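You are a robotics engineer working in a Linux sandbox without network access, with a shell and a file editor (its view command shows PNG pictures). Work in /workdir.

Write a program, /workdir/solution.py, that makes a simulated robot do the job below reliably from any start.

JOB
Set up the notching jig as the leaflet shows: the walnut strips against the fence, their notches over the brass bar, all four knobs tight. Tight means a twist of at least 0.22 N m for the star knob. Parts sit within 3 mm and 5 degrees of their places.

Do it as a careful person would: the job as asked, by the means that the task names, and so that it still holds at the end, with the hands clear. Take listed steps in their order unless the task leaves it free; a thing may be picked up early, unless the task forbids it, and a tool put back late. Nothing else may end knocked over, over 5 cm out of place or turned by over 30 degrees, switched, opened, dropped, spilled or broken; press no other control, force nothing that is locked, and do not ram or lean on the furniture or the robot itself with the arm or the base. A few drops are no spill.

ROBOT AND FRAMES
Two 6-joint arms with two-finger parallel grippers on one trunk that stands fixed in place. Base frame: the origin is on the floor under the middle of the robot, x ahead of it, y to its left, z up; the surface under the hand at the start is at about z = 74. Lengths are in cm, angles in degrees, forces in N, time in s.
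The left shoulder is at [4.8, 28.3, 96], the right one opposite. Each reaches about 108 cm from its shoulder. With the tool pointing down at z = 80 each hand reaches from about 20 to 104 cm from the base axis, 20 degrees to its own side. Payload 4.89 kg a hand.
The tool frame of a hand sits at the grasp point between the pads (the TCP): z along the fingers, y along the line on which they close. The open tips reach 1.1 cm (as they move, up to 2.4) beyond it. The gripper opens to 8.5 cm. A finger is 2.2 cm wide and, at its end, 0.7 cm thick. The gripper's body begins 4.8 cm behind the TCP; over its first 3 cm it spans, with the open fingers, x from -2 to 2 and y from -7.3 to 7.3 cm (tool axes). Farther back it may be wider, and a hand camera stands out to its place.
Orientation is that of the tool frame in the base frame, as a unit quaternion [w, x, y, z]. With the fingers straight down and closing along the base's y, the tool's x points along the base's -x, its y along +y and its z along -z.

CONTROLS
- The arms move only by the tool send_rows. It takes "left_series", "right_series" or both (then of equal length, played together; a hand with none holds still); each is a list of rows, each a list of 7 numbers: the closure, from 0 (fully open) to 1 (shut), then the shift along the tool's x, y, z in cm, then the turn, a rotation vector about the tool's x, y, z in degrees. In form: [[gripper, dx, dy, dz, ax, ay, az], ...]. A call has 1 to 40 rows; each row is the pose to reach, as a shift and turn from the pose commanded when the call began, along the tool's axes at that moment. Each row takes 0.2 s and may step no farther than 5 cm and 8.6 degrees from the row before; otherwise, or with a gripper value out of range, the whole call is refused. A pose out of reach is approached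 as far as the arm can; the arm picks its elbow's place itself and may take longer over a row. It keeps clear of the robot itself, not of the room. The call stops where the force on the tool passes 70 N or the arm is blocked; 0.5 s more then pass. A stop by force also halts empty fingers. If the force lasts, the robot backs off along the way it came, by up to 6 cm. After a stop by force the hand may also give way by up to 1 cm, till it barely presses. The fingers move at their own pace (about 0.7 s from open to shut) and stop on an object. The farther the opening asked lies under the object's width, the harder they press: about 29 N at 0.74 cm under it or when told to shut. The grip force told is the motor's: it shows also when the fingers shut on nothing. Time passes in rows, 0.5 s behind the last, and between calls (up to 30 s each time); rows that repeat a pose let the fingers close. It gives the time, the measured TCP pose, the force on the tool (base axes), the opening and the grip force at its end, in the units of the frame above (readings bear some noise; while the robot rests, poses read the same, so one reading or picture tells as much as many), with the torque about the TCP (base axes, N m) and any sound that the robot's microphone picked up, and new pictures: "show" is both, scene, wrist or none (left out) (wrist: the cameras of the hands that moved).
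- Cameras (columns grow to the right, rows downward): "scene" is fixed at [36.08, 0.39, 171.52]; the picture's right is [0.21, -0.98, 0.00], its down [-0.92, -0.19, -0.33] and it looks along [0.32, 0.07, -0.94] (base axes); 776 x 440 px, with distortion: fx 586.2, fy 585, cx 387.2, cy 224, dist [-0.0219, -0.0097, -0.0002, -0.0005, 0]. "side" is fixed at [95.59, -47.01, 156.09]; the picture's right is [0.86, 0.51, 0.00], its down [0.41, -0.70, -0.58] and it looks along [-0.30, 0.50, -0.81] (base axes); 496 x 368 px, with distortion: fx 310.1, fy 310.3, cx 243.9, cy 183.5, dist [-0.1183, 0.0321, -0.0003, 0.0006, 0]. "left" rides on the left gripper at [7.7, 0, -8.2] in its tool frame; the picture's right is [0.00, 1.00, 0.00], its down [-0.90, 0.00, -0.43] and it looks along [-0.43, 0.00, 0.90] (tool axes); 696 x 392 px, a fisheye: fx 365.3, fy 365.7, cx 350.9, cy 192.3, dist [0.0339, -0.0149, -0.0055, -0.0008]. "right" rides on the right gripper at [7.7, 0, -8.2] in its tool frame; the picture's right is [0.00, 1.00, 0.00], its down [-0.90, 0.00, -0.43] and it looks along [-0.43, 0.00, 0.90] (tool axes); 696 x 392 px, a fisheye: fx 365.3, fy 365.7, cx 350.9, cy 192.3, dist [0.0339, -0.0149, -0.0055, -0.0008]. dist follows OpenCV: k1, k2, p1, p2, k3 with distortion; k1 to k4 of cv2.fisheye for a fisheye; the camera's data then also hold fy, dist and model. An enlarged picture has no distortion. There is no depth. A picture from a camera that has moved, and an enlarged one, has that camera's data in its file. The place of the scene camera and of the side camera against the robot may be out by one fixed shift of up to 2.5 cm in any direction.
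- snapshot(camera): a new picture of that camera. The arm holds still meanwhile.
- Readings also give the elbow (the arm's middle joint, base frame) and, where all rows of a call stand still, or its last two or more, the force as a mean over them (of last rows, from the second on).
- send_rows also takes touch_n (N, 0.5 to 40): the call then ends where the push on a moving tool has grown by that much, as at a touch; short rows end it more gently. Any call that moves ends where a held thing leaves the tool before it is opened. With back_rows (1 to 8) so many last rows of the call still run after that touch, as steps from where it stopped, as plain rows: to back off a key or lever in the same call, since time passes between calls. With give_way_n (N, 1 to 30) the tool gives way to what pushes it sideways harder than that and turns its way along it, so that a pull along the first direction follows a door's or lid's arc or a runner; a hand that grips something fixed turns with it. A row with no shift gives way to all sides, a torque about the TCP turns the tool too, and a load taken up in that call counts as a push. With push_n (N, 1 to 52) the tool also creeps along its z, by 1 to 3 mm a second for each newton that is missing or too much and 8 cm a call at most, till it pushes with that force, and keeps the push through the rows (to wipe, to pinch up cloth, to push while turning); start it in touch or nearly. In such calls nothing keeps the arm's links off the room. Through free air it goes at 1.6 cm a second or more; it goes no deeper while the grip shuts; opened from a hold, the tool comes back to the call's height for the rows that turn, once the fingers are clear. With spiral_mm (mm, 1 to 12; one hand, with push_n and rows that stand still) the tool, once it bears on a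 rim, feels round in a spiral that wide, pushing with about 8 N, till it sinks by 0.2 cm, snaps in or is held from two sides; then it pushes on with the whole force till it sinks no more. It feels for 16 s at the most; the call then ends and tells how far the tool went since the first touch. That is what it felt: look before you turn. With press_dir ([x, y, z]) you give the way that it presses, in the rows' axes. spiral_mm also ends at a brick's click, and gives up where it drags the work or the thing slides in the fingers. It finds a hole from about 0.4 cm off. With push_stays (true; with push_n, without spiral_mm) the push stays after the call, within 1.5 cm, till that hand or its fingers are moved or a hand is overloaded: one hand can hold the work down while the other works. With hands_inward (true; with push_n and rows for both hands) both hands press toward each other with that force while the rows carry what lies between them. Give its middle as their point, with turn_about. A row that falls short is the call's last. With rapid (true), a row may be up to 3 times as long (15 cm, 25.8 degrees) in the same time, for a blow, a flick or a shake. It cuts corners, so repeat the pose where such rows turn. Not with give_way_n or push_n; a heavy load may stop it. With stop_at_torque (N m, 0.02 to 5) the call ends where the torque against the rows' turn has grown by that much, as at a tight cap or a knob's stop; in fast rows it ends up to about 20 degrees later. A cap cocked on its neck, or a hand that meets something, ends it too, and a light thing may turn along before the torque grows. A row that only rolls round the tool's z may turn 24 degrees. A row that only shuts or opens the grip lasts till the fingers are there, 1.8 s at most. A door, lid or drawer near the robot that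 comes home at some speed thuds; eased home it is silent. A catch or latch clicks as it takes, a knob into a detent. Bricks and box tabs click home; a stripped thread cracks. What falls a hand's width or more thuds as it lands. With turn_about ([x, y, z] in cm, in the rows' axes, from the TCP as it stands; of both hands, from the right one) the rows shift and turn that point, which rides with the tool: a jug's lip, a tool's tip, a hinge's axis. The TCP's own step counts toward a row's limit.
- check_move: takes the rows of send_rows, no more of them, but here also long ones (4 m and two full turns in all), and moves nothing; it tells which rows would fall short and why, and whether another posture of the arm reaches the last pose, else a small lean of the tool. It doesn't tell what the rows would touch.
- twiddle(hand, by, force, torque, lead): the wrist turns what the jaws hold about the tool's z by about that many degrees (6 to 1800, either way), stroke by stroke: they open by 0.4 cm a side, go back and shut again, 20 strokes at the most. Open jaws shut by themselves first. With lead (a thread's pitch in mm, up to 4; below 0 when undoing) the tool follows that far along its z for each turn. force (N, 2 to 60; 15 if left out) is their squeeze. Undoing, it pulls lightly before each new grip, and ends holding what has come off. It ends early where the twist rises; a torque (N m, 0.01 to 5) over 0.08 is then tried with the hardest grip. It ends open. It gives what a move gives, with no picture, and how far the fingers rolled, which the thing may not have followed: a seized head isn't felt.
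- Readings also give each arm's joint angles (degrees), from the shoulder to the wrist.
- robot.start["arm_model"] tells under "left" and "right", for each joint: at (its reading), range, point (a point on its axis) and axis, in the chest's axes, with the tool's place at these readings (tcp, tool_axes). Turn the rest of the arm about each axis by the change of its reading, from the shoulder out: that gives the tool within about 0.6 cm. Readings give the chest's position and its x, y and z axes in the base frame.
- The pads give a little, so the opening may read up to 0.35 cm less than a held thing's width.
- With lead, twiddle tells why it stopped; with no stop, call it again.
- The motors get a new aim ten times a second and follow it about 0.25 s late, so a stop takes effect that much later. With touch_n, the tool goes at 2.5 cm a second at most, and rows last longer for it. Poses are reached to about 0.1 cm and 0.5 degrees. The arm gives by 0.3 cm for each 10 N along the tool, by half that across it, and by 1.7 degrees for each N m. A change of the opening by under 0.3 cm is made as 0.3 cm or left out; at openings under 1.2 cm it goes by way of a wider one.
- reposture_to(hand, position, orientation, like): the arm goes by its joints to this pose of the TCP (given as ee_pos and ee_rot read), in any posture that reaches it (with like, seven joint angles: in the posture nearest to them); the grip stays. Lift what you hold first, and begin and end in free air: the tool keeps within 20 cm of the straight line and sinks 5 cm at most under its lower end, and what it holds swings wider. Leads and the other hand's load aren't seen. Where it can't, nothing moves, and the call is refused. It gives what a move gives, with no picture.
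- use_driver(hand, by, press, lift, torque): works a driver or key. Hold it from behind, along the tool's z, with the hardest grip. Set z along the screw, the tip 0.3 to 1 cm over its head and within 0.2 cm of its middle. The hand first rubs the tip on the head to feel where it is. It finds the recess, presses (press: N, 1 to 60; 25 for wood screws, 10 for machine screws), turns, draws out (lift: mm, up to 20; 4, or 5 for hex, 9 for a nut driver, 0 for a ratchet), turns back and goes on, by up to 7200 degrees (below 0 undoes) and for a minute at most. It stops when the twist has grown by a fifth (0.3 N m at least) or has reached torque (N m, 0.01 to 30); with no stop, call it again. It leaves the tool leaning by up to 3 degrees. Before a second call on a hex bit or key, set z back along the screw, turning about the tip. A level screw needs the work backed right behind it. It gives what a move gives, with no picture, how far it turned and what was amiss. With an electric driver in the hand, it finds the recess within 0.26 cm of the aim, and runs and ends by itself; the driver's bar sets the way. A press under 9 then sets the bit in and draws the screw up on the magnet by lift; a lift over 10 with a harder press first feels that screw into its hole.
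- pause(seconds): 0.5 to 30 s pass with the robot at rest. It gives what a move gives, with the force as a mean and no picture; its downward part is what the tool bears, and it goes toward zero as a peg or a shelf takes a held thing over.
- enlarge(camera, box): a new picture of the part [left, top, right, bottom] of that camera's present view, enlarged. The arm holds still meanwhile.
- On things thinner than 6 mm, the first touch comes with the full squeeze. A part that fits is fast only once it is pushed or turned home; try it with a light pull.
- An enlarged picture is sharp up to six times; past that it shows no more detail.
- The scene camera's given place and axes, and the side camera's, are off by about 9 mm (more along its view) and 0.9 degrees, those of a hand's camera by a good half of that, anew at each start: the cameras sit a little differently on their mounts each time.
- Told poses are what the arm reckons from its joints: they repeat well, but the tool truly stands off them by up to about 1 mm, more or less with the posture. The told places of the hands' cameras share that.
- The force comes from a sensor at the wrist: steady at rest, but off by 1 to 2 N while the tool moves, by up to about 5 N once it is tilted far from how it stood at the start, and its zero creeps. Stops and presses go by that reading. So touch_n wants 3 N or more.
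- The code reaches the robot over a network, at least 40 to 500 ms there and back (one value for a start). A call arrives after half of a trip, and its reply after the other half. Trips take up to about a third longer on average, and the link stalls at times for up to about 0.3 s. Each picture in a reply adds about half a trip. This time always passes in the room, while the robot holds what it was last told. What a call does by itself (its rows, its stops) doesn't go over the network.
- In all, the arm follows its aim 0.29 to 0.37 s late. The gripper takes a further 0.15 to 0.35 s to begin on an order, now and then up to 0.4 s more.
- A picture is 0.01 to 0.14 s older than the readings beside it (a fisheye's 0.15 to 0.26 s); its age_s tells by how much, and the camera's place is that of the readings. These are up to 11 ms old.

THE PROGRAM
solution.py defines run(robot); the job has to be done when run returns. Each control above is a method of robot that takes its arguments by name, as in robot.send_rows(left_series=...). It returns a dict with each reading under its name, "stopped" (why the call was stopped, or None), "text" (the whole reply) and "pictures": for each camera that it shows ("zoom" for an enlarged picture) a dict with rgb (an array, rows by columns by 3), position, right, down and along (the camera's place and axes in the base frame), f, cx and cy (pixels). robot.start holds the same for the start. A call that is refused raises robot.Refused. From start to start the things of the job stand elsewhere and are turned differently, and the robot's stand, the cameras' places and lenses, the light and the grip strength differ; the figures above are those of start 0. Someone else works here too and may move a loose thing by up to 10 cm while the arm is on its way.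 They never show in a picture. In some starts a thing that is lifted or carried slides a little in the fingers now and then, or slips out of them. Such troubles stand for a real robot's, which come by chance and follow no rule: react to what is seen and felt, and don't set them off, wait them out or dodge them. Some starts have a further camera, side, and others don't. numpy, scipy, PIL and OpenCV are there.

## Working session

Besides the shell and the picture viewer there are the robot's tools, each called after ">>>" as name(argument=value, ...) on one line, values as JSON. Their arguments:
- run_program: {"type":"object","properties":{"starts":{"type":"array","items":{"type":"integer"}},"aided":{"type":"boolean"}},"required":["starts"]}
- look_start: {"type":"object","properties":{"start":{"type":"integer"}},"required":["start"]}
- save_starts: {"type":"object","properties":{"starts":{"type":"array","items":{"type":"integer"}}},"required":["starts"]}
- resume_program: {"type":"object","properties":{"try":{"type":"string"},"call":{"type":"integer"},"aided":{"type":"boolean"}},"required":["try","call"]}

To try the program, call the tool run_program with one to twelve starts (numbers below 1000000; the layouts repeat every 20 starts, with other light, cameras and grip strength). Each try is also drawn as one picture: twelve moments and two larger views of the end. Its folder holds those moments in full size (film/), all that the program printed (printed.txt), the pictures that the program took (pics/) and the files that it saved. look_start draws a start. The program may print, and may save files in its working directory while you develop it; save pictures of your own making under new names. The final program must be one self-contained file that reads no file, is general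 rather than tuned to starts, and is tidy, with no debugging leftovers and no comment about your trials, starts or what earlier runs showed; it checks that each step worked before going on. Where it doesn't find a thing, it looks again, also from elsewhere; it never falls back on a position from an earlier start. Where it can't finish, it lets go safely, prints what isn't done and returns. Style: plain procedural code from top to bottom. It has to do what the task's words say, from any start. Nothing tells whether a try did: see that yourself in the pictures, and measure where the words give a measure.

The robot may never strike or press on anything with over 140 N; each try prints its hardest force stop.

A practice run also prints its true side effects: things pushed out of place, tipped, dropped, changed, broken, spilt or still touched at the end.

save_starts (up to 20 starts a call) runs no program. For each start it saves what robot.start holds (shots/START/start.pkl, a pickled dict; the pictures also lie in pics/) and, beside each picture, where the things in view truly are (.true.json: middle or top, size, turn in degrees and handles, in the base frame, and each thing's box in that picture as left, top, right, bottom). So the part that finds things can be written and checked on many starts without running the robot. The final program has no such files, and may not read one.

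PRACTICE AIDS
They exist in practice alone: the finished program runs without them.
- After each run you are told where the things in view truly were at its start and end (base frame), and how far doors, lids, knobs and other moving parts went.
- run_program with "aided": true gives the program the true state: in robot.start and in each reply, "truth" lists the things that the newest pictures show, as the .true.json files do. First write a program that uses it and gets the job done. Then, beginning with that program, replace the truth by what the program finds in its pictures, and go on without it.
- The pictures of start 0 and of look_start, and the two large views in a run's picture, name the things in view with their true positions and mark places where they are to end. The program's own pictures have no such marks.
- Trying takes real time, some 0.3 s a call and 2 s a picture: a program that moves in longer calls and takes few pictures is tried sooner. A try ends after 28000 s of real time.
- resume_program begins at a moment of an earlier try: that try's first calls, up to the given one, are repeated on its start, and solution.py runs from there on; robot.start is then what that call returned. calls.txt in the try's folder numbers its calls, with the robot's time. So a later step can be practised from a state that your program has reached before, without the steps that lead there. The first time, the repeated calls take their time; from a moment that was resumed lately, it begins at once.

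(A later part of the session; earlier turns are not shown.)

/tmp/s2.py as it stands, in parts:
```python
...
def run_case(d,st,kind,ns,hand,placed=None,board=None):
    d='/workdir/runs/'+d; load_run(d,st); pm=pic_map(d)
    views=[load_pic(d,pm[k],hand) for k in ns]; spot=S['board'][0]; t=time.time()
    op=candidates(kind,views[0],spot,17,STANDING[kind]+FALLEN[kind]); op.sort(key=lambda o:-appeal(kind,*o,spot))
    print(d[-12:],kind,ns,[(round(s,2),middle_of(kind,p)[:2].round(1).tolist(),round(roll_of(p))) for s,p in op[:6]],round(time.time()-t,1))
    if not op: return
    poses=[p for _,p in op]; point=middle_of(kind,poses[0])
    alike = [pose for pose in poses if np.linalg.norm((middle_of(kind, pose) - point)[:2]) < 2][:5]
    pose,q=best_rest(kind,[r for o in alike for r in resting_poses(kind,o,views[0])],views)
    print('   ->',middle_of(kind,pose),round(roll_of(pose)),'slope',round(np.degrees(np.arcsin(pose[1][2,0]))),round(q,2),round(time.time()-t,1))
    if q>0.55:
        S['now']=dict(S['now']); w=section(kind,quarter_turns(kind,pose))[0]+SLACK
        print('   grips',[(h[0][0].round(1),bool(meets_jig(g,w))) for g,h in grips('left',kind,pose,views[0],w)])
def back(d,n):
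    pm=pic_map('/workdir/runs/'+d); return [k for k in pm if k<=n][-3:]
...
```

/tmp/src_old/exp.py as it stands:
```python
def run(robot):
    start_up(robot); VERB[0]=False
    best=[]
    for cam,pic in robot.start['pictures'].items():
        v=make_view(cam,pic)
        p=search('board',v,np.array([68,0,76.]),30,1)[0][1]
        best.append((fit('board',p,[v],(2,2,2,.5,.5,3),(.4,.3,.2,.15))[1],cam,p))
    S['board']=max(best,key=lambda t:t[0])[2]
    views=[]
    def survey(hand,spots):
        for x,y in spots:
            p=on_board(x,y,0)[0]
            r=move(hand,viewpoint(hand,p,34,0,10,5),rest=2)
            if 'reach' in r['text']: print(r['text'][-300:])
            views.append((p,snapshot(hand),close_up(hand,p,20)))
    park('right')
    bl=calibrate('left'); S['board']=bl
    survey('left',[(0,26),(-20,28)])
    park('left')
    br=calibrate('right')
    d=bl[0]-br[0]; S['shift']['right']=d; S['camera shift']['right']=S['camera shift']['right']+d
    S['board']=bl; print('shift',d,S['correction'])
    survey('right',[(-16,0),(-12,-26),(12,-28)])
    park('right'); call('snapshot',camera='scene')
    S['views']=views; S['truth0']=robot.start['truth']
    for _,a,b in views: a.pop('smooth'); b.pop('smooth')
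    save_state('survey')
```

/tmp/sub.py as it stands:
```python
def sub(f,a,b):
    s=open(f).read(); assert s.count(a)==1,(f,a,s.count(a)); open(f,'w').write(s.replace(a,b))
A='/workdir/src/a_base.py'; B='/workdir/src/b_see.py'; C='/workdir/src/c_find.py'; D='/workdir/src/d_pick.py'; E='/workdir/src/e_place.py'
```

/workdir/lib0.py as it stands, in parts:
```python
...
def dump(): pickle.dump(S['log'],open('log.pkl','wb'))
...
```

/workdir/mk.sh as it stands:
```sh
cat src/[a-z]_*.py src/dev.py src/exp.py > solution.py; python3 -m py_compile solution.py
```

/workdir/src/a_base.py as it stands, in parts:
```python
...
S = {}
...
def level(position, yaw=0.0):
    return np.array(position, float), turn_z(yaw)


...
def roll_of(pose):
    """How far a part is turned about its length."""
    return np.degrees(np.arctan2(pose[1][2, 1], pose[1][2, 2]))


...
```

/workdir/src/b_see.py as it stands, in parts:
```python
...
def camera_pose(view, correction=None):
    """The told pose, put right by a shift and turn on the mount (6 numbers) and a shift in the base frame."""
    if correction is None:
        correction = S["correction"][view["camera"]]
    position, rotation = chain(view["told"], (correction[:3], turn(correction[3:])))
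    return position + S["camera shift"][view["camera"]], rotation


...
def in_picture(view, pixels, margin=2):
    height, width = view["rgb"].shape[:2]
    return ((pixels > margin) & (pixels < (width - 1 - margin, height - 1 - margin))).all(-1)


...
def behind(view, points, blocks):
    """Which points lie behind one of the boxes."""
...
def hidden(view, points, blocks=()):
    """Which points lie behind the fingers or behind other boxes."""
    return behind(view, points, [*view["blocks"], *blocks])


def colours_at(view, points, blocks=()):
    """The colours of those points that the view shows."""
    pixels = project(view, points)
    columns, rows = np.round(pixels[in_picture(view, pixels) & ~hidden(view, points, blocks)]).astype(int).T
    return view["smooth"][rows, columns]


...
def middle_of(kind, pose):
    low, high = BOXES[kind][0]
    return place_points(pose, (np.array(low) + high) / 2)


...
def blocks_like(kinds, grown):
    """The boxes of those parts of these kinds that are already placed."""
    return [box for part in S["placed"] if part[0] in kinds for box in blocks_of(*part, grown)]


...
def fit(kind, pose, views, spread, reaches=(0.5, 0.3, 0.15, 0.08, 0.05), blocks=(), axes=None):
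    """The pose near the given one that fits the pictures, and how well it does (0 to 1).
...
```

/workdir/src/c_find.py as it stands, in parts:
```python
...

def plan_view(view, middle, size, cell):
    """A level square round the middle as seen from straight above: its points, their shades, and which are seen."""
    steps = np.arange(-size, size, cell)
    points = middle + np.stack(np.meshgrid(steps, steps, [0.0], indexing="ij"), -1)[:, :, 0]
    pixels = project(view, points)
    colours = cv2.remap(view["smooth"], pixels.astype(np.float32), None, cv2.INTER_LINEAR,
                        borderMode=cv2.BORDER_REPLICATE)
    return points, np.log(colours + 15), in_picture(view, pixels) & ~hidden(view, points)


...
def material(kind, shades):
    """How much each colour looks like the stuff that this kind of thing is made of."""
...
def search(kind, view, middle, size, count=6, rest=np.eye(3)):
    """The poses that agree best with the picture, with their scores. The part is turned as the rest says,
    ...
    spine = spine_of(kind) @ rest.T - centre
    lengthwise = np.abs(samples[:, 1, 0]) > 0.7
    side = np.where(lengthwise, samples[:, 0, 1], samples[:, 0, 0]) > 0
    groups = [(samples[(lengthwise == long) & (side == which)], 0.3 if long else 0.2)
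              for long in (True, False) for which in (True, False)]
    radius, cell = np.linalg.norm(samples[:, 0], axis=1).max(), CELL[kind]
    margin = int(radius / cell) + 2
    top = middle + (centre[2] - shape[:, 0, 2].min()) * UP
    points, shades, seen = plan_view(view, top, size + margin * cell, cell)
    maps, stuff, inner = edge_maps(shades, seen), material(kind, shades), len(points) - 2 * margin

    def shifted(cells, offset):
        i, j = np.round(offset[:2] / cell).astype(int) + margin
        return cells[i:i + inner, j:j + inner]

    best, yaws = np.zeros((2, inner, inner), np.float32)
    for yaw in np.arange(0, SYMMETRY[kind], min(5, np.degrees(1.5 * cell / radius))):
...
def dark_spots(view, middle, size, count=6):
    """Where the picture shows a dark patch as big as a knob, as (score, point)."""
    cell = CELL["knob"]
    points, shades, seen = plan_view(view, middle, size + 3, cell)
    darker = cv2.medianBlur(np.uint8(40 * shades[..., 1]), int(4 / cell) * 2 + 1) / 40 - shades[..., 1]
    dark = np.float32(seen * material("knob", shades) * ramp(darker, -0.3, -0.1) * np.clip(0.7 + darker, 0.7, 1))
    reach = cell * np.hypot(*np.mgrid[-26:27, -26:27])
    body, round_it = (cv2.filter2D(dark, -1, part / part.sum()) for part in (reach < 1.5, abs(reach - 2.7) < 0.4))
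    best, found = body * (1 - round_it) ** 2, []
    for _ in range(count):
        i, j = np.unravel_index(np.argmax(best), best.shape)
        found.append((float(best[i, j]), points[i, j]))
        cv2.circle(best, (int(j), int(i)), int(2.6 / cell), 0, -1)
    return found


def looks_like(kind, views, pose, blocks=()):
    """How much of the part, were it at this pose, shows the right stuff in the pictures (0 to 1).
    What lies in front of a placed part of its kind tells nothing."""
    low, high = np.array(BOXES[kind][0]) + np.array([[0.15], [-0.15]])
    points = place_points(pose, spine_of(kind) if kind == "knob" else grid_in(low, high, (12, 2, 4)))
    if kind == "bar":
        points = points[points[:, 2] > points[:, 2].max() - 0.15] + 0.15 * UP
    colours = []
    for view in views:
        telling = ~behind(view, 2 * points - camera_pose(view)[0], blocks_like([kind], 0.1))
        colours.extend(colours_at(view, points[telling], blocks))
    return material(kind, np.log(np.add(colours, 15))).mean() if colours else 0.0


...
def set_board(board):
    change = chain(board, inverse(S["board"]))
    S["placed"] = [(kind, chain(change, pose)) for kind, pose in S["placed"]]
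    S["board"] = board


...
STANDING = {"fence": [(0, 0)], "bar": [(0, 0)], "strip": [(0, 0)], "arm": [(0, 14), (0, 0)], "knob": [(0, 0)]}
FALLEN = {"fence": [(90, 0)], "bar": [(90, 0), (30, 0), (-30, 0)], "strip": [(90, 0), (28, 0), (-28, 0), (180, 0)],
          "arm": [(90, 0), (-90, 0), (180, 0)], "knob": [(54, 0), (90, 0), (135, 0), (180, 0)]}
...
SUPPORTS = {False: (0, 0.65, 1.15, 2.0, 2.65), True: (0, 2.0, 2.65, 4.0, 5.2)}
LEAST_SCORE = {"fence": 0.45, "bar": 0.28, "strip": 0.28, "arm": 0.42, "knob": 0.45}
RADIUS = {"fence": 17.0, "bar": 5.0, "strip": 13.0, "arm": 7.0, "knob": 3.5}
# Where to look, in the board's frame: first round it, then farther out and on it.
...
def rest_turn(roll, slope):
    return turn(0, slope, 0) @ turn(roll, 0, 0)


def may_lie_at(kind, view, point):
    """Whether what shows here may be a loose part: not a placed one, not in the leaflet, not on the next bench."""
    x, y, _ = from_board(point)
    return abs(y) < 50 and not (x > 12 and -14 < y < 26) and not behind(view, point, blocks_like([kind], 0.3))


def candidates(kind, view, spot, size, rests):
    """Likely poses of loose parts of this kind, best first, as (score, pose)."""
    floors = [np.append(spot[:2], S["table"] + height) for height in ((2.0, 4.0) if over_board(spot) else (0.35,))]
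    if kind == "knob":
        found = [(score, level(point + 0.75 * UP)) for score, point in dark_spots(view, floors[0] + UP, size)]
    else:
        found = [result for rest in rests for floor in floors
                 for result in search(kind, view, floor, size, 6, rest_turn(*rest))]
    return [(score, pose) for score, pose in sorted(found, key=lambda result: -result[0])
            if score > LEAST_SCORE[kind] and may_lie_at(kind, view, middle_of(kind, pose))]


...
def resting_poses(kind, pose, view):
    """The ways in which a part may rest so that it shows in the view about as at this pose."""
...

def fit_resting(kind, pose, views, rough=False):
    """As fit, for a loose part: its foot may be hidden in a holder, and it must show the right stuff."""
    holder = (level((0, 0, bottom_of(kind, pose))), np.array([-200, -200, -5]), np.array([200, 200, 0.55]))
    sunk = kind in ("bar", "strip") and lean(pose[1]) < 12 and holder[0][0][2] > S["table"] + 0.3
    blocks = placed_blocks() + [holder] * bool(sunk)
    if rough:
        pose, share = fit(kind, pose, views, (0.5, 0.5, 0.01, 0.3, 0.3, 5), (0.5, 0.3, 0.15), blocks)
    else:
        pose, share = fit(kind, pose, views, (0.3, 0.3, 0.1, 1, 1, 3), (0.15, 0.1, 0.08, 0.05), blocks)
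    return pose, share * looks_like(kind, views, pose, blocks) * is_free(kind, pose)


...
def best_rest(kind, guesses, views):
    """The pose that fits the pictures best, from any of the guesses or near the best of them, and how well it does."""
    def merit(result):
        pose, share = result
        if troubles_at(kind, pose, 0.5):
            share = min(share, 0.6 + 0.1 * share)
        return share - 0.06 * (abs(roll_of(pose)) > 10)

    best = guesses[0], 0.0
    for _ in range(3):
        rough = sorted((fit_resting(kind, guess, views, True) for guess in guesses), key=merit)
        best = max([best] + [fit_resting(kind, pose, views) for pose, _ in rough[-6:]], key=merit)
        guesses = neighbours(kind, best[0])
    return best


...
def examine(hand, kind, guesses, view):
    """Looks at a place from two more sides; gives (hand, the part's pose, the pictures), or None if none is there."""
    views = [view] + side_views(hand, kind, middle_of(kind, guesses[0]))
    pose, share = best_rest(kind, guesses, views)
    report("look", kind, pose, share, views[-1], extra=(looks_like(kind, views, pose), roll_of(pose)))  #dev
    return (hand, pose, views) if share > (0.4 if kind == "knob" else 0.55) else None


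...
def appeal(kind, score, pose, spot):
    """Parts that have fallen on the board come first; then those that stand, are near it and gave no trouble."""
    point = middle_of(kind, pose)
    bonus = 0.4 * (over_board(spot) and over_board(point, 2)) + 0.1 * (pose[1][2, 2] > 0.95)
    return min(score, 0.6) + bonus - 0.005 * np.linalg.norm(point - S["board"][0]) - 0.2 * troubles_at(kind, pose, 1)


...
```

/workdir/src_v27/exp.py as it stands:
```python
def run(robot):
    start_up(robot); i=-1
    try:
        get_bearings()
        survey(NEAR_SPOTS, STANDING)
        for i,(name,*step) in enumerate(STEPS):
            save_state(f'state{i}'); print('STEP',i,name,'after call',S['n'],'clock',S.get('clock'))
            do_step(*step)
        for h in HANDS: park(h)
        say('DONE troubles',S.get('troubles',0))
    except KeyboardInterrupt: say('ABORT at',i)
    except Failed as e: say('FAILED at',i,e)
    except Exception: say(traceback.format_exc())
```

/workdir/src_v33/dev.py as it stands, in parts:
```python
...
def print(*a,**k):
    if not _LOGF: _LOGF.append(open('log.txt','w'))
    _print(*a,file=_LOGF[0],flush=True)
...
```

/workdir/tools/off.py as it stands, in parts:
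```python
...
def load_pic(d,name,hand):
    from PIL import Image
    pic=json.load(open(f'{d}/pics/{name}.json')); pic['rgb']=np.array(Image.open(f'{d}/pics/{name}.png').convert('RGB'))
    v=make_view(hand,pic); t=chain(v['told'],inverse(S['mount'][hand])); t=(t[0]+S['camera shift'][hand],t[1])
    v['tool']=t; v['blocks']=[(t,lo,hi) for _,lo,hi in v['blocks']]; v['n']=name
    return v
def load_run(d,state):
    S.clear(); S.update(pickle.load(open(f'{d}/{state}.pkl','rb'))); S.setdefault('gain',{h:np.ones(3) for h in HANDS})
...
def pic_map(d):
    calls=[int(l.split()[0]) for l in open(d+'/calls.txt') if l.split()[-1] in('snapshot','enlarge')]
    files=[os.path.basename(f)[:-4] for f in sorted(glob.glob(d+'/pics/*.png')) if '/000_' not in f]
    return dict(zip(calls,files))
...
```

```bash
cd /workdir && python3 tools/stat.py 024 025 026 027 028 034 2>/dev/null | grep -E "^(FALSE)?look" ; cat > /tmp/s3.py <<'EOF'
import sys
sys.path.insert(0,'/tmp')
from s2 import *
for d,st,n,hand in (('034_start162','state5',535,'left'),('034_start161','state5',420,'left')):
    d='/workdir/runs/'+d; load_run(d,st); pm=pic_map(d); v=load_pic(d,pm[n],hand); spot=S['board'][0]
    for rest in STANDING['strip']+FALLEN['strip']+[(90,12),(-90,12)]:
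        for h in (2,4):
            r=search('strip',v,np.append(spot[:2],74+h),17,4,rest_turn(*rest))
            print(rest,h,[(round(s,2),middle_of('strip',p)[:2].round().tolist(),round(np.degrees(np.arctan2(p[1][1,0],p[1][0,0])))) for s,p in r])
EOF
python3 /tmp/s3.py
```

```text
FALSElook arm 35 0.93@161#828 0.90@161#778 med 0.49
FALSElook bar 14 0.40@128#354 0.39@162#295 med 0.26
FALSElook fence 1 0.26@160#70 med 0.26
FALSElook knob 19 0.08@163#184 0.07@163#212 med 0.04
FALSElook strip 8 0.26@162#561 0.24@162#513 med 0.22
look arm 26 0.65@161#676 0.83@124#321 med 0.9
look bar 37 0.56@102#170 0.69@124#170 med 0.86
look fence 19 0.78@162#51 0.82@43#51 med 0.91
look knob 96 0.06@163#105 0.06@163#209 med 0.86
look strip 111 0.30@160#377 0.37@161#517 med 0.87
(0, 0) 2 [(0.38, [68.0, -12.0], 92), (0.2, [68.0, -4.0], 82), (0.18, [67.0, -4.0], 90), (0.14, [65.0, -2.0], 120)]
(0, 0) 4 [(0.3, [67.0, -13.0], 90), (0.18, [67.0, 0.0], 90), (0.15, [69.0, -3.0], 75), (0.13, [64.0, -1.0], 123)]
(90, 0) 2 [(0.3, [68.0, -12.0], 94), (0.18, [65.0, -0.0], 131), (0.17, [69.0, -1.0], 91), (0.15, [67.0, -12.0], 90)]
(90, 0) 4 [(0.28, [67.0, -11.0], 94), (0.14, [68.0, -0.0], 93), (0.14, [64.0, -0.0], 131), (0.13, [66.0, -11.0], 104)]
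(28, 0) 2 [(0.35, [68.0, -12.0], 91), (0.19, [67.0, -4.0], 86), (0.14, [65.0, -2.0], 119), (0.12, [69.0, -4.0], 80)]
(28, 0) 4 [(0.28, [67.0, -11.0], 90), (0.17, [67.0, -3.0], 86), (0.14, [66.0, -11.0], 95), (0.13, [68.0, -3.0], 78)]
(-28, 0) 2 [(0.41, [68.0, -15.0], 90), (0.21, [68.0, -4.0], 86), (0.14, [70.0, -4.0], 76), (0.14, [63.0, -1.0], 116)]
(-28, 0) 4 [(0.34, [67.0, -13.0], 89), (0.2, [67.0, -3.0], 90), (0.18, [69.0, -3.0], 76), (0.13, [64.0, -1.0], 122)]
(180, 0) 2 [(0.29, [68.0, -12.0], 91), (0.24, [65.0, -0.0], 126), (0.19, [68.0, -1.0], 91), (0.15, [66.0, -11.0], 101)]
(180, 0) 4 [(0.26, [67.0, -10.0], 95), (0.22, [64.0, 0.0], 133), (0.19, [68.0, -10.0], 89), (0.18, [67.0, -1.0], 91)]
(90, 12) 2 [(0.27, [68.0, -12.0], 90), (0.22, [67.0, -11.0], 99), (0.16, [64.0, -0.0], 132), (0.14, [68.0, -0.0], 93)]
(90, 12) 4 [(0.26, [67.0, -10.0], 94), (0.15, [67.0, -1.0], 91), (0.15, [66.0, -10.0], 102), (0.14, [61.0, 4.0], 131)]
(-90, 12) 2 [(0.28, [64.0, -0.0], 129), (0.27, [68.0, -12.0], 90), (0.14, [66.0, -11.0], 101), (0.11, [68.0, -0.0], 88)]
(-90, 12) 4 [(0.21, [64.0, -0.0], 129), (0.16, [67.0, -10.0], 94), (0.13, [68.0, -3.0], 86), (0.12, [65.0, -10.0], 103)]
(0, 0) 2 [(0.49, [64.0, 15.0], 100), (0.47, [68.0, 8.0], 92), (0.29, [66.0, 15.0], 95), (0.28, [68.0, 15.0], 82)]
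(0, 0) 4 [(0.33, [64.0, 16.0], 100), (0.28, [65.0, 16.0], 95), (0.23, [67.0, 16.0], 85), (0.18, [66.0, 4.0], 104)]
(90, 0) 2 [(0.38, [65.0, 16.0], 99), (0.38, [69.0, 8.0], 90), (0.21, [69.0, 15.0], 81), (0.2, [67.0, 5.0], 98)]
(90, 0) 4 [(0.4, [65.0, 16.0], 99), (0.29, [68.0, 8.0], 89), (0.23, [66.0, 5.0], 99), (0.17, [66.0, 16.0], 89)]
(28, 0) 2 [(0.44, [68.0, 8.0], 91), (0.41, [65.0, 15.0], 95), (0.3, [68.0, 15.0], 83), (0.23, [64.0, 15.0], 100)]
(28, 0) 4 [(0.38, [64.0, 16.0], 95), (0.24, [67.0, 16.0], 78), (0.2, [67.0, 4.0], 98), (0.17, [66.0, 16.0], 86)]
(-28, 0) 2 [(0.55, [64.0, 15.0], 99), (0.39, [69.0, 8.0], 92), (0.27, [65.0, 15.0], 91), (0.27, [68.0, 15.0], 82)]
(-28, 0) 4 [(0.42, [64.0, 17.0], 99), (0.25, [65.0, 17.0], 93), (0.24, [68.0, 16.0], 86), (0.19, [66.0, 4.0], 104)]
(180, 0) 2 [(0.36, [68.0, 8.0], 90), (0.32, [64.0, 15.0], 100), (0.22, [66.0, 16.0], 99), (0.19, [68.0, 15.0], 81)]
(180, 0) 4 [(0.24, [64.0, 17.0], 99), (0.22, [67.0, 9.0], 90), (0.19, [65.0, 16.0], 103), (0.19, [67.0, 19.0], 95)]
(90, 12) 2 [(0.44, [65.0, 15.0], 99), (0.28, [68.0, 8.0], 89), (0.21, [66.0, 6.0], 99), (0.19, [68.0, 15.0], 79)]
(90, 12) 4 [(0.35, [64.0, 16.0], 99), (0.2, [66.0, 5.0], 103), (0.19, [67.0, 8.0], 93), (0.17, [67.0, 16.0], 82)]
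(-90, 12) 2 [(0.45, [65.0, 15.0], 99), (0.21, [66.0, 5.0], 99), (0.2, [68.0, 8.0], 90), (0.19, [68.0, 15.0], 80)]
(-90, 12) 4 [(0.39, [64.0, 17.0], 99), (0.19, [66.0, 5.0], 103), (0.17, [64.0, 23.0], 91), (0.17, [67.0, 8.0], 93)]
```

```bash
cd /workdir && cat > /tmp/e4.py <<'EOF'
import sys; sys.path.insert(0,'/tmp')
from sub import *
sub(C,'''def plan_view(view, middle, size, cell):
    """A level square round the middle as seen from straight above: its points, their shades, and which are seen."""
''','''def shows_placed(view, points, kind, grown):
    """Which points lie, for the camera, in line with a part of this kind that is already placed."""
    return behind(view, 2 * points - camera_pose(view)[0], blocks_like([kind], grown))


def plan_view(view, middle, size, cell, kind=None):
    """A level square round the middle as seen from straight above: its points, their shades, and which of them
    may show a loose part of this kind."""
''')
sub(C,'''    return points, np.log(colours + 15), in_picture(view, pixels) & ~hidden(view, points)
''','''    seen = in_picture(view, pixels) & ~hidden(view, points) & ~shows_placed(view, points, kind, 0.25)
    return points, np.log(colours + 15), seen
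''')
sub(C,'size + margin * cell, cell)','size + margin * cell, cell, kind)')
sub(C,'plan_view(view, middle, size + 3, cell)','plan_view(view, middle, size + 3, cell, "knob")')
sub(C,'''    colours = []
    for view in views:
        telling = ~behind(view, 2 * points - camera_pose(view)[0], blocks_like([kind], 0.1))
        colours.extend(colours_at(view, points[telling], blocks))
    return material(kind, np.log(np.add(colours, 15))).mean() if colours else 0.0
''','''    colours = np.vstack([colours_at(view, points[~shows_placed(view, points, kind, 0.1)], blocks) for view in views])
    return material(kind, np.log(colours + 15)).mean() if len(colours) else 0.0
''')
sub(C,'''def may_lie_at(kind, view, point):
    """Whether what shows here may be a loose part: not a placed one, not in the leaflet, not on the next bench."""
''','''def may_lie_at(point):
    """Whether what shows here may be a loose part: not a drawing in the leaflet, nor a thing on the next bench."""
''')
sub(C,' and not behind(view, point, blocks_like([kind], 0.3))','')
sub(C,'may_lie_at(kind, view, middle_of(kind, pose))','may_lie_at(middle_of(kind, pose))')
sub(C,'"strip": 0.28, "arm": 0.42','"strip": 0.17, "arm": 0.42')
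sub(C,'[:2]) < 2][:5]','[:2]) < 2][:8]')
sub(C,'''share > (0.4 if kind == "knob" else 0.55) else None''','''share > LEAST_FIT[kind] else None''')
sub(C,'''RADIUS = {''','''LEAST_FIT = {"fence": 0.6, "bar": 0.5, "strip": 0.58, "arm": 0.62, "knob": 0.42}
RADIUS = {''')
EOF
python3 /tmp/e4.py; sed -i 's/< 2\]\[:5\]/< 2][:8]/' /tmp/s2.py; cat > /tmp/s3.py <<'EOF'
import sys
sys.path.insert(0,'/tmp')
from s2 import *
import s2
_lp=load_pic
s2.load_pic=lambda d,name,hand:_lp(d,name,'left' if ('162' in d and name==pic_map(d)[535]) else hand)
run_case('034_start162','state5','strip',(535,500,502),'right')
run_case('034_start161','state5','strip',back('034_start161',424),'left')
for n in (606,626,646,714,774): run_case('034_start160','state9','arm',back('034_start160',n),'right')
EOF
python3 /tmp/s3.py
```

```text
034_start162 strip (535, 500, 502) [(0.22, [64.5, -0.2], 180), (0.19, [64.0, 0.1], 180)] 7.1
   -> [63.94 -0.39 80.43] -31 slope 0 0.41 8.7
034_start161 strip [420, 422, 424] [(0.48, [64.4, 15.3], 0), (0.54, [64.1, 15.4], -28), (0.34, [63.8, 16.3], 0), (0.43, [63.5, 16.7], -28), (0.41, [65.3, 15.3], 28), (0.3, [65.7, 15.3], 0)] 7.2
   -> [64.83 15.71 78.28] 88 slope 0 0.58 10.0
   grips [(np.float64(-2.5), False), (np.float64(7.5), False), (np.float64(2.5), False), (np.float64(-7.5), True)]
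034_start160 arm [602, 604, 606] [(0.44, [67.0, 3.9], 90), (0.45, [66.7, -9.9], -90)] 3.7
   -> [67.04  3.98 77.2 ] 91 slope -5 0.32 5.2
034_start160 arm [622, 624, 626] [(0.5, [66.7, -9.5], -90)] 3.6
   -> [ 66.59 -10.33  77.84] -90 slope 1 0.44 4.8
034_start160 arm [642, 644, 646] [(0.49, [66.7, -9.6], -90), (0.42, [69.3, -5.1], -90)] 3.7
   -> [66.75 -9.75 79.16] -90 slope 6 0.51 4.9
034_start160 arm [710, 712, 714] [] 3.7
034_start160 arm [770, 772, 774] [(0.48, [66.9, -9.5], -90)] 3.8
   -> [ 66.77 -10.28  77.88] -90 slope 0 0.45 5.0
```

```bash
cd /workdir && cat > /tmp/mkcases.py <<'EOF'
# collect the 'look' cases with fallen or low-q parts into one pickle
import sys
sys.path.insert(0,'/workdir/tools')
from off import *
H={'strip':1,'bar':.85,'knob':1.2,'fence':1.6}
out=[]
for d in sorted(glob.glob('/workdir/runs/0[23][0-9]_start*')):
    if int(d.split('/')[-1][:3])<24 or not os.path.exists(d+'/log.txt'): continue
    pm=pic_map(d); st=None; hand=None; prev=[]; lastboard=None
    for l in open(d+'/log.txt'):
        m=re.match(r'STEP (\d+)',l)
        if m: st='state'+m.group(1)
        m=re.match(r'CASE',l)
        if m: st=None
        m=re.match(r'  #\d+ \S+ send (.)',l)
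        if m: hand={'l':'left','r':'right'}[m.group(1)]
        m=re.match(r'board #(\d+) board \[([^\]]*)\] y(\S+)',l)
        if m: lastboard=(int(m.group(1)),level(np.array(m.group(2).split(),float),float(m.group(3))))
        m=re.match(r'look #(\d+) (\w+) \[([^\]]*)\] y(\S+) t\[([^\]]*)\] q=(\S+).*ERR\[([^\]]*)\]',l)
        if not m or st is None or not os.path.exists(f'{d}/{st}.pkl'): continue
        n=int(m.group(1)); kind=m.group(2); p=np.array(m.group(3).split(),float); e=np.array(m.group(7).split(),float); t=np.array(m.group(5).split(),float); q=float(m.group(6))
        ns=[k for k in pm if k<=n][-3:]
        if n not in pm or (lastboard and lastboard[0]==ns[0]): continue
        fallen=np.abs(t).max()>20
        if np.linalg.norm(e[:2])>3 and kind!='arm': true=None
        else: true=p-e-(0,0,H.get(kind,1.6))
        if kind=='arm' and np.linalg.norm(e[:2])>3: true=None
        if fallen or q<0.75 or np.random.default_rng(n).random()<0.12:
            out.append(dict(d=d,st=st,kind=kind,ns=[pm[k] for k in ns],n=n,hand=hand,p=p,q=q,true=true,board=lastboard[1] if lastboard else None,t=t))
pickle.dump(out,open('/tmp/looks.pkl','wb')); print(len(out)); import collections; print(collections.Counter((c['kind'],c['true'] is not None) for c in out))
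EOF
python3 /tmp/mkcases.py; cat > /tmp/reg.py <<'EOF'
import sys
sys.path.insert(0,'/workdir/tools')
from off import *
from multiprocessing import Pool
cv2.setNumThreads(1)
def prep(c):
    load_run(c['d'],c['st']); S['awkward']=[]
    if c['board']: set_board(c['board'])
    return [load_pic(c['d'],k,c['hand']) for k in c['ns']]
def one(c):
    views=prep(c); kind=c['kind']; t=time.time()
    key=f"/tmp/cand/{c['d'][-12:].strip('/')}_{c['n']}.pkl"; spot=np.append(c['p'][:2],75)
    if os.path.exists(key): op=pickle.load(open(key,'rb'))
    else:
        op=candidates(kind,views[0],spot,6,STANDING[kind]+FALLEN[kind]); pickle.dump(op,open(key,'wb'))
    op.sort(key=lambda o:-appeal(kind,*o,spot)); t=time.time()
    poses=[p for _,p in op if np.linalg.norm((middle_of(kind,p)-c['p'])[:2])<3]
    if not poses: return c,None,0,0
    point=middle_of(kind,poses[0])
    alike=[pose for pose in poses if np.linalg.norm((middle_of(kind, pose) - point)[:2]) < 2][:8]
    pose,q=best_rest(kind,[r for o in alike for r in resting_poses(kind,o,views[0])],views)
    return c,pose,q,time.time()-t
if __name__=='__main__':
    os.makedirs('/tmp/cand',exist_ok=True)
    cs=[c for c in pickle.load(open('/tmp/looks.pkl','rb')) if len(sys.argv)<2 or c['kind'] in sys.argv[1:]]
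    with Pool(2) as P: res=P.map(one,cs,1)
    for k in STANDING:
        r=[x for x in res if x[0]['kind']==k]
        if not r: continue
        real=[x for x in r if x[0]['true'] is not None]; ph=[x for x in r if x[0]['true'] is None]
        print(k,'real',len(real),'mean q',np.mean([x[2] for x in real]).round(3),'was',np.mean([x[0]['q'] for x in real]).round(3),'phantoms',np.round(sorted([x[2] for x in ph])[::-1][:6],2),'t',np.mean([x[3] for x in r]).round(1))
        for c,pose,q,_ in real:
            if q<0.72 or q<c['q']-0.1: print('   ',c['d'][-12:],c['n'],f"q {q:.2f} was {c['q']}",None if pose is None else (middle_of(k,pose)-c['true'],round(roll_of(pose))))
EOF
time python3 /tmp/reg.py
```

```text
64
Counter({('bar', True): 15, ('arm', False): 15, ('strip', True): 14, ('knob', True): 12, ('arm', True): 5, ('strip', False): 2, ('bar', False): 1})multiprocessing.pool.RemoteTraceback: 
"""
Traceback (most recent call last):
  File "/tmp/reg.py", line 15, in one
    op=candidates(kind,views[0],spot,6,STANDING[kind]+FALLEN[kind]); pickle.dump(op,open(key,'wb'))
                                                                                    ~~~~^^^^^^^^^^
FileNotFoundError: [Errno 2] No such file or directory: '/tmp/cand/s/027_start7_188.pkl'
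"""

The above exception was the direct cause of the following exception:

Traceback (most recent call last):
  File "/tmp/reg.py", line 26, in <module>
    with Pool(2) as P: res=P.map(one,cs,1)
                           ~~~~~^^^^^^^^^^
FileNotFoundError: [Errno 2] No such file or directory: '/tmp/cand/s/027_start7_188.pkl'

real	1m33.339s
user	3m1.353s
sys	0m0.558s
```

```bash
cd /workdir && sed -i "s/{c\['d'\]\[-12:\].strip('\/')}/{os.path.basename(c['d'])}/" /tmp/reg.py && time python3 /tmp/reg.py
```

```text
bar real 15 mean q 0.886 was 0.835 phantoms [0] t 1.1
strip real 14 mean q 0.893 was 0.884 phantoms [0 0] t 2.0
arm real 5 mean q 0.631 was 0.792 phantoms [0.41 0.   0.   0.   0.   0.  ] t 0.4
    034_start161 676 q 0.67 was 0.65 (array([ 0.68, -0.67,  1.78]), -179)
    034_start161 927 q 0.00 was 0.81 None
knob real 12 mean q 0.793 was 0.797 phantoms [] t 6.8
    028_start160 216 q 0.56 was 0.61 (array([-0.34,  0.2 ,  0.24]), 86)
    034_start162 111 q 0.69 was 0.68 (array([ 0.18, -0.28,  0.42]), 54)
    034_start162 286 q 0.67 was 0.7 (array([-0.27, -0.27,  0.19]), 90)
real	1m13.283s
user	2m24.588s
sys	0m0.443s
```

```bash
cd /workdir && cat > /tmp/e5.py <<'EOF'
import sys; sys.path.insert(0,'/tmp')
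from sub import *
sub(C,'''def fit_resting(kind, pose, views, rough=False):
''','''# Ways to fit a loose part, as (spread, reaches): sliding it on its support, letting it tip as well, and finely.
SLIDING = (0.5, 0.5, 0.01, 0.3, 0.3, 5), (0.5, 0.3, 0.15)
TIPPING = (0.5, 0.5, 1.0, 8, 8, 5), (1.0, 0.8, 0.6, 0.4, 0.3, 0.15)
FINELY = (0.3, 0.3, 0.1, 1, 1, 3), (0.15, 0.1, 0.08, 0.05)


def fit_resting(kind, pose, views, way=FINELY):
''')
sub(C,'''    if rough:
        pose, share = fit(kind, pose, views, (0.5, 0.5, 0.01, 0.3, 0.3, 5), (0.5, 0.3, 0.15), blocks)
    else:
        pose, share = fit(kind, pose, views, (0.3, 0.3, 0.1, 1, 1, 3), (0.15, 0.1, 0.08, 0.05), blocks)
''','''    pose, share = fit(kind, pose, views, *way, blocks)
''')
sub(C,'''        rough = sorted((fit_resting(kind, guess, views, True) for guess in guesses), key=merit)
        best = max([best] + [fit_resting(kind, pose, views) for pose, _ in rough[-6:]], key=merit)
''','''        rough = sorted((fit_resting(kind, guess, views, SLIDING) for guess in guesses), key=merit)
        if best[1] < 0.8:
            rough[-12:] += [fit_resting(kind, pose, views, TIPPING) for pose, _ in rough[-12:]]
        best = max([best] + [fit_resting(kind, pose, views) for pose, _ in sorted(rough, key=merit)[-6:]], key=merit)
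''')
sub(C,'rough[-12:] += [','rough += [')
EOF
python3 /tmp/e5.py; python3 /tmp/s3.py; time python3 /tmp/reg.py
```

```text
034_start162 strip (535, 500, 502) [(0.22, [64.5, -0.2], 180), (0.19, [64.0, 0.1], 180)] 6.6
   -> [64.35 -0.33 78.29] -104 slope -11 0.81 8.8
   grips [(np.float64(-7.5), False), (np.float64(-2.5), False), (np.float64(2.5), True), (np.float64(7.5), True)]
034_start161 strip [420, 422, 424] [(0.48, [64.4, 15.3], 0), (0.54, [64.1, 15.4], -28), (0.34, [63.8, 16.3], 0), (0.43, [63.5, 16.7], -28), (0.41, [65.3, 15.3], 28), (0.3, [65.7, 15.3], 0)] 6.4
   -> [65.32 15.54 76.72] -90 slope -3 0.87 9.6
   grips [(np.float64(-7.5), False), (np.float64(2.5), True), (np.float64(7.5), True), (np.float64(-2.5), True)]
034_start160 arm [602, 604, 606] [(0.44, [67.0, 3.9], 90), (0.45, [66.7, -9.9], -90)] 3.2
   -> [67.89  4.51 81.72] 95 slope 6 0.39 5.9
034_start160 arm [622, 624, 626] [(0.5, [66.7, -9.5], -90)] 3.3
   -> [66.65 -9.54 78.76] -2 slope -5 0.54 5.2
034_start160 arm [642, 644, 646] [(0.49, [66.7, -9.6], -90), (0.42, [69.3, -5.1], -90)] 3.3
   -> [66.66 -9.77 78.67] -5 slope -7 0.5 5.2
034_start160 arm [710, 712, 714] [] 3.3
034_start160 arm [770, 772, 774] [(0.48, [66.9, -9.5], -90)] 3.5
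   -> [66.73 -9.51 78.78] 9 slope -5 0.55 5.4
   grips [(np.float64(0.0), False), (np.float64(-1.3), False), (np.float64(1.3), False)]
bar real 15 mean q 0.881 was 0.835 phantoms [0] t 1.5
strip real 14 mean q 0.9 was 0.884 phantoms [0 0] t 2.4
arm real 5 mean q 0.674 was 0.792 phantoms [0.51 0.   0.   0.   0.   0.  ] t 0.6
    034_start161 927 q 0.00 was 0.81 None
knob real 12 mean q 0.821 was 0.797 phantoms [] t 8.0
real	1m28.480s
user	2m52.726s
sys	0m0.495s
```

```bash
cd /workdir && cp src/exp_dropfull.py.txt src/exp.py; sed -i 's/^DROPS=.*/DROPS=(2,3,4,6,8,11)/' src/exp.py; sh mk.sh
```

```text
(no output)
```

>>> run_program(starts=[164,165,166,167], aided=true)

```text
start 164: the program ran to its end; ended at 2354 s after 839 calls; force stops 0; side effects: none; picture: runs/035_start164/film.png
truly, at the start (base frame, cm): notching board middle [65.5, -2.2, 77.3], turned -90.0 degrees; pine fence middle [49.1, 1.2, 75.6], turned -84.0 degrees; brass index bar middle [41.7, 27.0, 74.8], turned -65.0 degrees; walnut strip middle [64.5, 29.2, 75.7], turned 0.0 degrees; walnut strip middle [64.5, 25.6, 75.7], turned 0.0 degrees; walnut strip middle [64.5, 22.0, 75.7], turned 0.0 degrees; walnut strip middle [64.5, 18.4, 75.7], turned 0.0 degrees; hold-down arm middle [47.3, -30.6, 74.8], turned 38.0 degrees; hold-down arm middle [50.5, -20.4, 74.8], turned 72.0 degrees; star knob middle [64.7, -28.5, 75.2], turned -15.0 degrees; star knob middle [71.2, -35.6, 75.2], turned -27.0 degrees; star knob middle [75.8, -26.2, 75.2], turned -73.0 degrees; star knob middle [88.7, -31.3, 75.2], turned -87.0 degrees; corner peg middle [61.2, -58.0, 76.2], turned -90.0 degrees; corner peg middle [65.7, -58.0, 76.2], turned -90.0 degrees; corner peg middle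 [56.7, -58.0, 76.2], turned -90.0 degrees
truly, at the end (base frame, cm): notching board middle [65.5, -2.4, 77.3], turned -90.0 degrees; pine fence middle [71.2, -2.3, 77.6], turned -90.0 degrees; brass index bar middle [65.9, -2.3, 76.0], turned -90.0 degrees; walnut strip middle [66.6, -2.3, 77.0], turned 90.0 degrees; walnut strip middle [67.3, -2.3, 77.0], turned -90.0 degrees; walnut strip middle [68.0, -2.4, 77.0], turned -90.0 degrees; walnut strip middle [68.7, -2.3, 77.0], turned -90.0 degrees; hold-down arm middle [64.1, -9.6, 77.6], turned -90.0 degrees; hold-down arm middle [64.0, 4.9, 77.6], turned -89.0 degrees; star knob middle [63.5, 4.8, 80.4], turned -19.0 degrees; star knob middle [63.6, -9.6, 80.4], turned -32.0 degrees; star knob middle [71.2, -13.5, 80.4], turned 94.0 degrees; star knob middle [71.1, 8.9, 80.4], turned -130.0 degrees; corner peg middle [56.7, -58.0, 76.2], turned -90.0 degrees; corner peg middle [61.2, -58.0, 76.2], turned -90.0 degrees; corner peg middle [65.7, -58.0, 76.2], turned -90.0 degrees
DONE troubles 6

start 165: the program ran to its end; ended at 2158 s after 837 calls; force stops 0; side effects: none; picture: runs/035_start165/film.png
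truly, at the start (base frame, cm): notching board middle [75.5, -7.2, 77.3], turned -90.0 degrees; pine fence middle [57.4, -7.2, 75.6], turned 83.0 degrees; brass index bar middle [52.3, 23.6, 74.8], turned -6.0 degrees; walnut strip middle [74.5, 24.2, 75.7], turned 0.0 degrees; walnut strip middle [74.5, 20.6, 75.7], turned 0.0 degrees; walnut strip middle [74.5, 17.0, 75.7], turned 0.0 degrees; walnut strip middle [74.5, 13.4, 75.7], turned 0.0 degrees; hold-down arm middle [68.9, -32.9, 75.6], turned -90.0 degrees; hold-down arm middle [58.4, -28.8, 74.8], turned 40.0 degrees; star knob middle [75.0, -27.5, 75.2], turned -106.0 degrees; star knob middle [75.5, -39.0, 75.2], turned 144.0 degrees; star knob middle [84.6, -30.9, 75.2], turned 113.0 degrees; star knob middle [81.7, -37.1, 75.2], turned -88.0 degrees; leaflet middle [99.8, -10.9, 87.3], turned -87.0 degrees; corner peg middle [66.7, -63.0, 76.2], turned -90.0 degrees; corner peg middle [71.2, -63.0, 76.2], turned -90.0 degrees
truly, at the end (base frame, cm): notching board middle [75.3, -7.2, 77.3], turned -90.0 degrees; pine fence middle [80.9, -7.2, 77.6], turned 90.0 degrees; brass index bar middle [75.7, -7.2, 76.0], turned 90.0 degrees; walnut strip middle [76.3, -7.3, 77.0], turned -90.0 degrees; walnut strip middle [78.4, -7.3, 77.0], turned -90.0 degrees; walnut strip middle [77.7, -7.3, 77.0], turned -90.0 degrees; walnut strip middle [77.0, -7.2, 77.0], turned 90.0 degrees; hold-down arm middle [73.8, 0.0, 77.6], turned -90.0 degrees; hold-down arm middle [73.7, -14.4, 77.6], turned -90.0 degrees; star knob middle [80.9, 4.0, 80.4], turned -78.0 degrees; star knob middle [73.2, -14.4, 80.4], turned -37.0 degrees; star knob middle [80.8, -18.4, 80.4], turned 150.0 degrees; star knob middle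 [73.3, 0.0, 80.4], turned 153.0 degrees; corner peg middle [66.7, -63.0, 76.2], turned -90.0 degrees; corner peg middle [71.2, -63.0, 76.2], turned -90.0 degrees; corner peg middle [75.7, -63.0, 76.2], turned -90.0 degrees
DONE troubles 6

start 166: the program ran to its end; ended at 1518 s after 615 calls; force stops 0; side effects: none; picture: runs/035_start166/film.png
truly, at the start (base frame, cm): notching board middle [70.5, -7.2, 77.3], turned -90.0 degrees; pine fence middle [55.7, -14.7, 75.6], turned 91.0 degrees; brass index bar middle [48.2, 18.3, 74.8], turned -63.0 degrees; walnut strip middle [69.5, 24.2, 75.7], turned 0.0 degrees; walnut strip middle [69.5, 20.6, 75.7], turned 0.0 degrees; walnut strip middle [69.5, 17.0, 75.7], turned 0.0 degrees; walnut strip middle [69.5, 13.4, 75.7], turned 0.0 degrees; hold-down arm middle [48.9, -12.9, 74.8], turned -160.0 degrees; hold-down arm middle [73.4, -28.8, 74.8], turned -9.0 degrees; star knob middle [66.4, -31.3, 75.2], turned 64.0 degrees; star knob middle [69.8, -39.4, 75.2], turned -83.0 degrees; star knob middle [82.0, -31.2, 75.2], turned 89.0 degrees; star knob middle [90.3, -40.5, 75.2], turned -177.0 degrees; leaflet middle [94.8, -2.9, 87.3], turned -91.0 degrees
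truly, at the end (base frame, cm): notching board middle [64.9, -8.1, 77.3], turned -74.0 degrees; pine fence middle [70.2, -6.6, 77.6], turned 106.0 degrees; brass index bar middle [65.3, -8.0, 76.0], turned -74.0 degrees; walnut strip middle [69.5, 24.2, 75.7], turned 0.0 degrees; walnut strip middle [69.5, 20.6, 75.7], turned 0.0 degrees; walnut strip middle [69.5, 17.0, 75.7], turned 0.0 degrees; walnut strip middle [69.2, 10.5, 74.3], turned 1.0 degrees; hold-down arm middle [48.9, -12.9, 74.8], turned -160.0 degrees; hold-down arm middle [73.6, -28.9, 74.8], turned -10.0 degrees; star knob middle [73.3, -17.4, 80.4], turned -78.0 degrees; star knob middle [69.8, -39.4, 75.2], turned -83.0 degrees; star knob middle [67.2, 4.2, 80.4], turned 63.0 degrees; star knob middle [90.3, -40.5, 75.2], turned -177.0 degrees; leaflet middle [94.8, -2.9, 87.3], turned -91.0 degrees
FAILED at 4 eight attempts came to nothing

start 167: the program ran to its end; ended at 2170 s after 809 calls; force stops 0; side effects: none; picture: runs/035_start167/film.png
truly, at the start (base frame, cm): notching board middle [65.5, -2.2, 77.3], turned -90.0 degrees; pine fence middle [48.2, -1.6, 75.6], turned -81.0 degrees; brass index bar middle [47.5, 23.3, 75.5], turned 0.0 degrees; walnut strip middle [64.5, 29.2, 75.7], turned 0.0 degrees; walnut strip middle [64.5, 25.6, 75.7], turned 0.0 degrees; walnut strip middle [64.5, 22.0, 75.7], turned 0.0 degrees; walnut strip middle [64.5, 18.4, 75.7], turned 0.0 degrees; hold-down arm middle [46.0, -35.3, 74.8], turned -2.0 degrees; hold-down arm middle [52.8, -24.2, 74.8], turned -114.0 degrees; star knob middle [65.1, -22.4, 75.2], turned 156.0 degrees; star knob middle [63.2, -31.6, 75.2], turned -115.0 degrees; star knob middle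 [70.0, -29.9, 75.2], turned -135.0 degrees; star knob middle [80.1, -32.7, 75.2], turned 119.0 degrees; corner peg middle [70.2, -58.0, 76.2], turned -90.0 degrees; corner peg middle [65.7, -58.0, 76.2], turned -90.0 degrees; corner peg middle [61.2, -58.0, 76.2], turned -90.0 degrees
truly, at the end (base frame, cm): notching board middle [65.5, -2.4, 77.3], turned -90.0 degrees; pine fence middle [71.0, -2.4, 77.6], turned -90.0 degrees; brass index bar middle [65.9, -2.4, 76.0], turned 90.0 degrees; walnut strip middle [66.5, -2.4, 77.0], turned -90.0 degrees; walnut strip middle [67.2, -2.4, 77.0], turned -90.0 degrees; walnut strip middle [67.9, -2.4, 77.0], turned -90.0 degrees; walnut strip middle [68.6, -2.4, 77.0], turned -90.0 degrees; hold-down arm middle [64.0, -9.6, 77.6], turned -90.0 degrees; hold-down arm middle [64.0, 4.8, 77.6], turned -90.0 degrees; star knob middle [71.1, 8.8, 80.4], turned 170.0 degrees; star knob middle [63.4, -9.6, 80.4], turned -149.0 degrees; star knob middle [71.0, -13.6, 80.4], turned -90.0 degrees; star knob middle [63.5, 4.8, 80.4], turned 96.0 degrees; corner peg middle [56.7, -58.0, 76.2], turned -90.0 degrees; corner peg middle [61.2, -58.0, 76.2], turned -90.0 degrees; corner peg middle [65.7, -58.0, 76.2], turned -90.0 degrees
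DONE troubles 6
```

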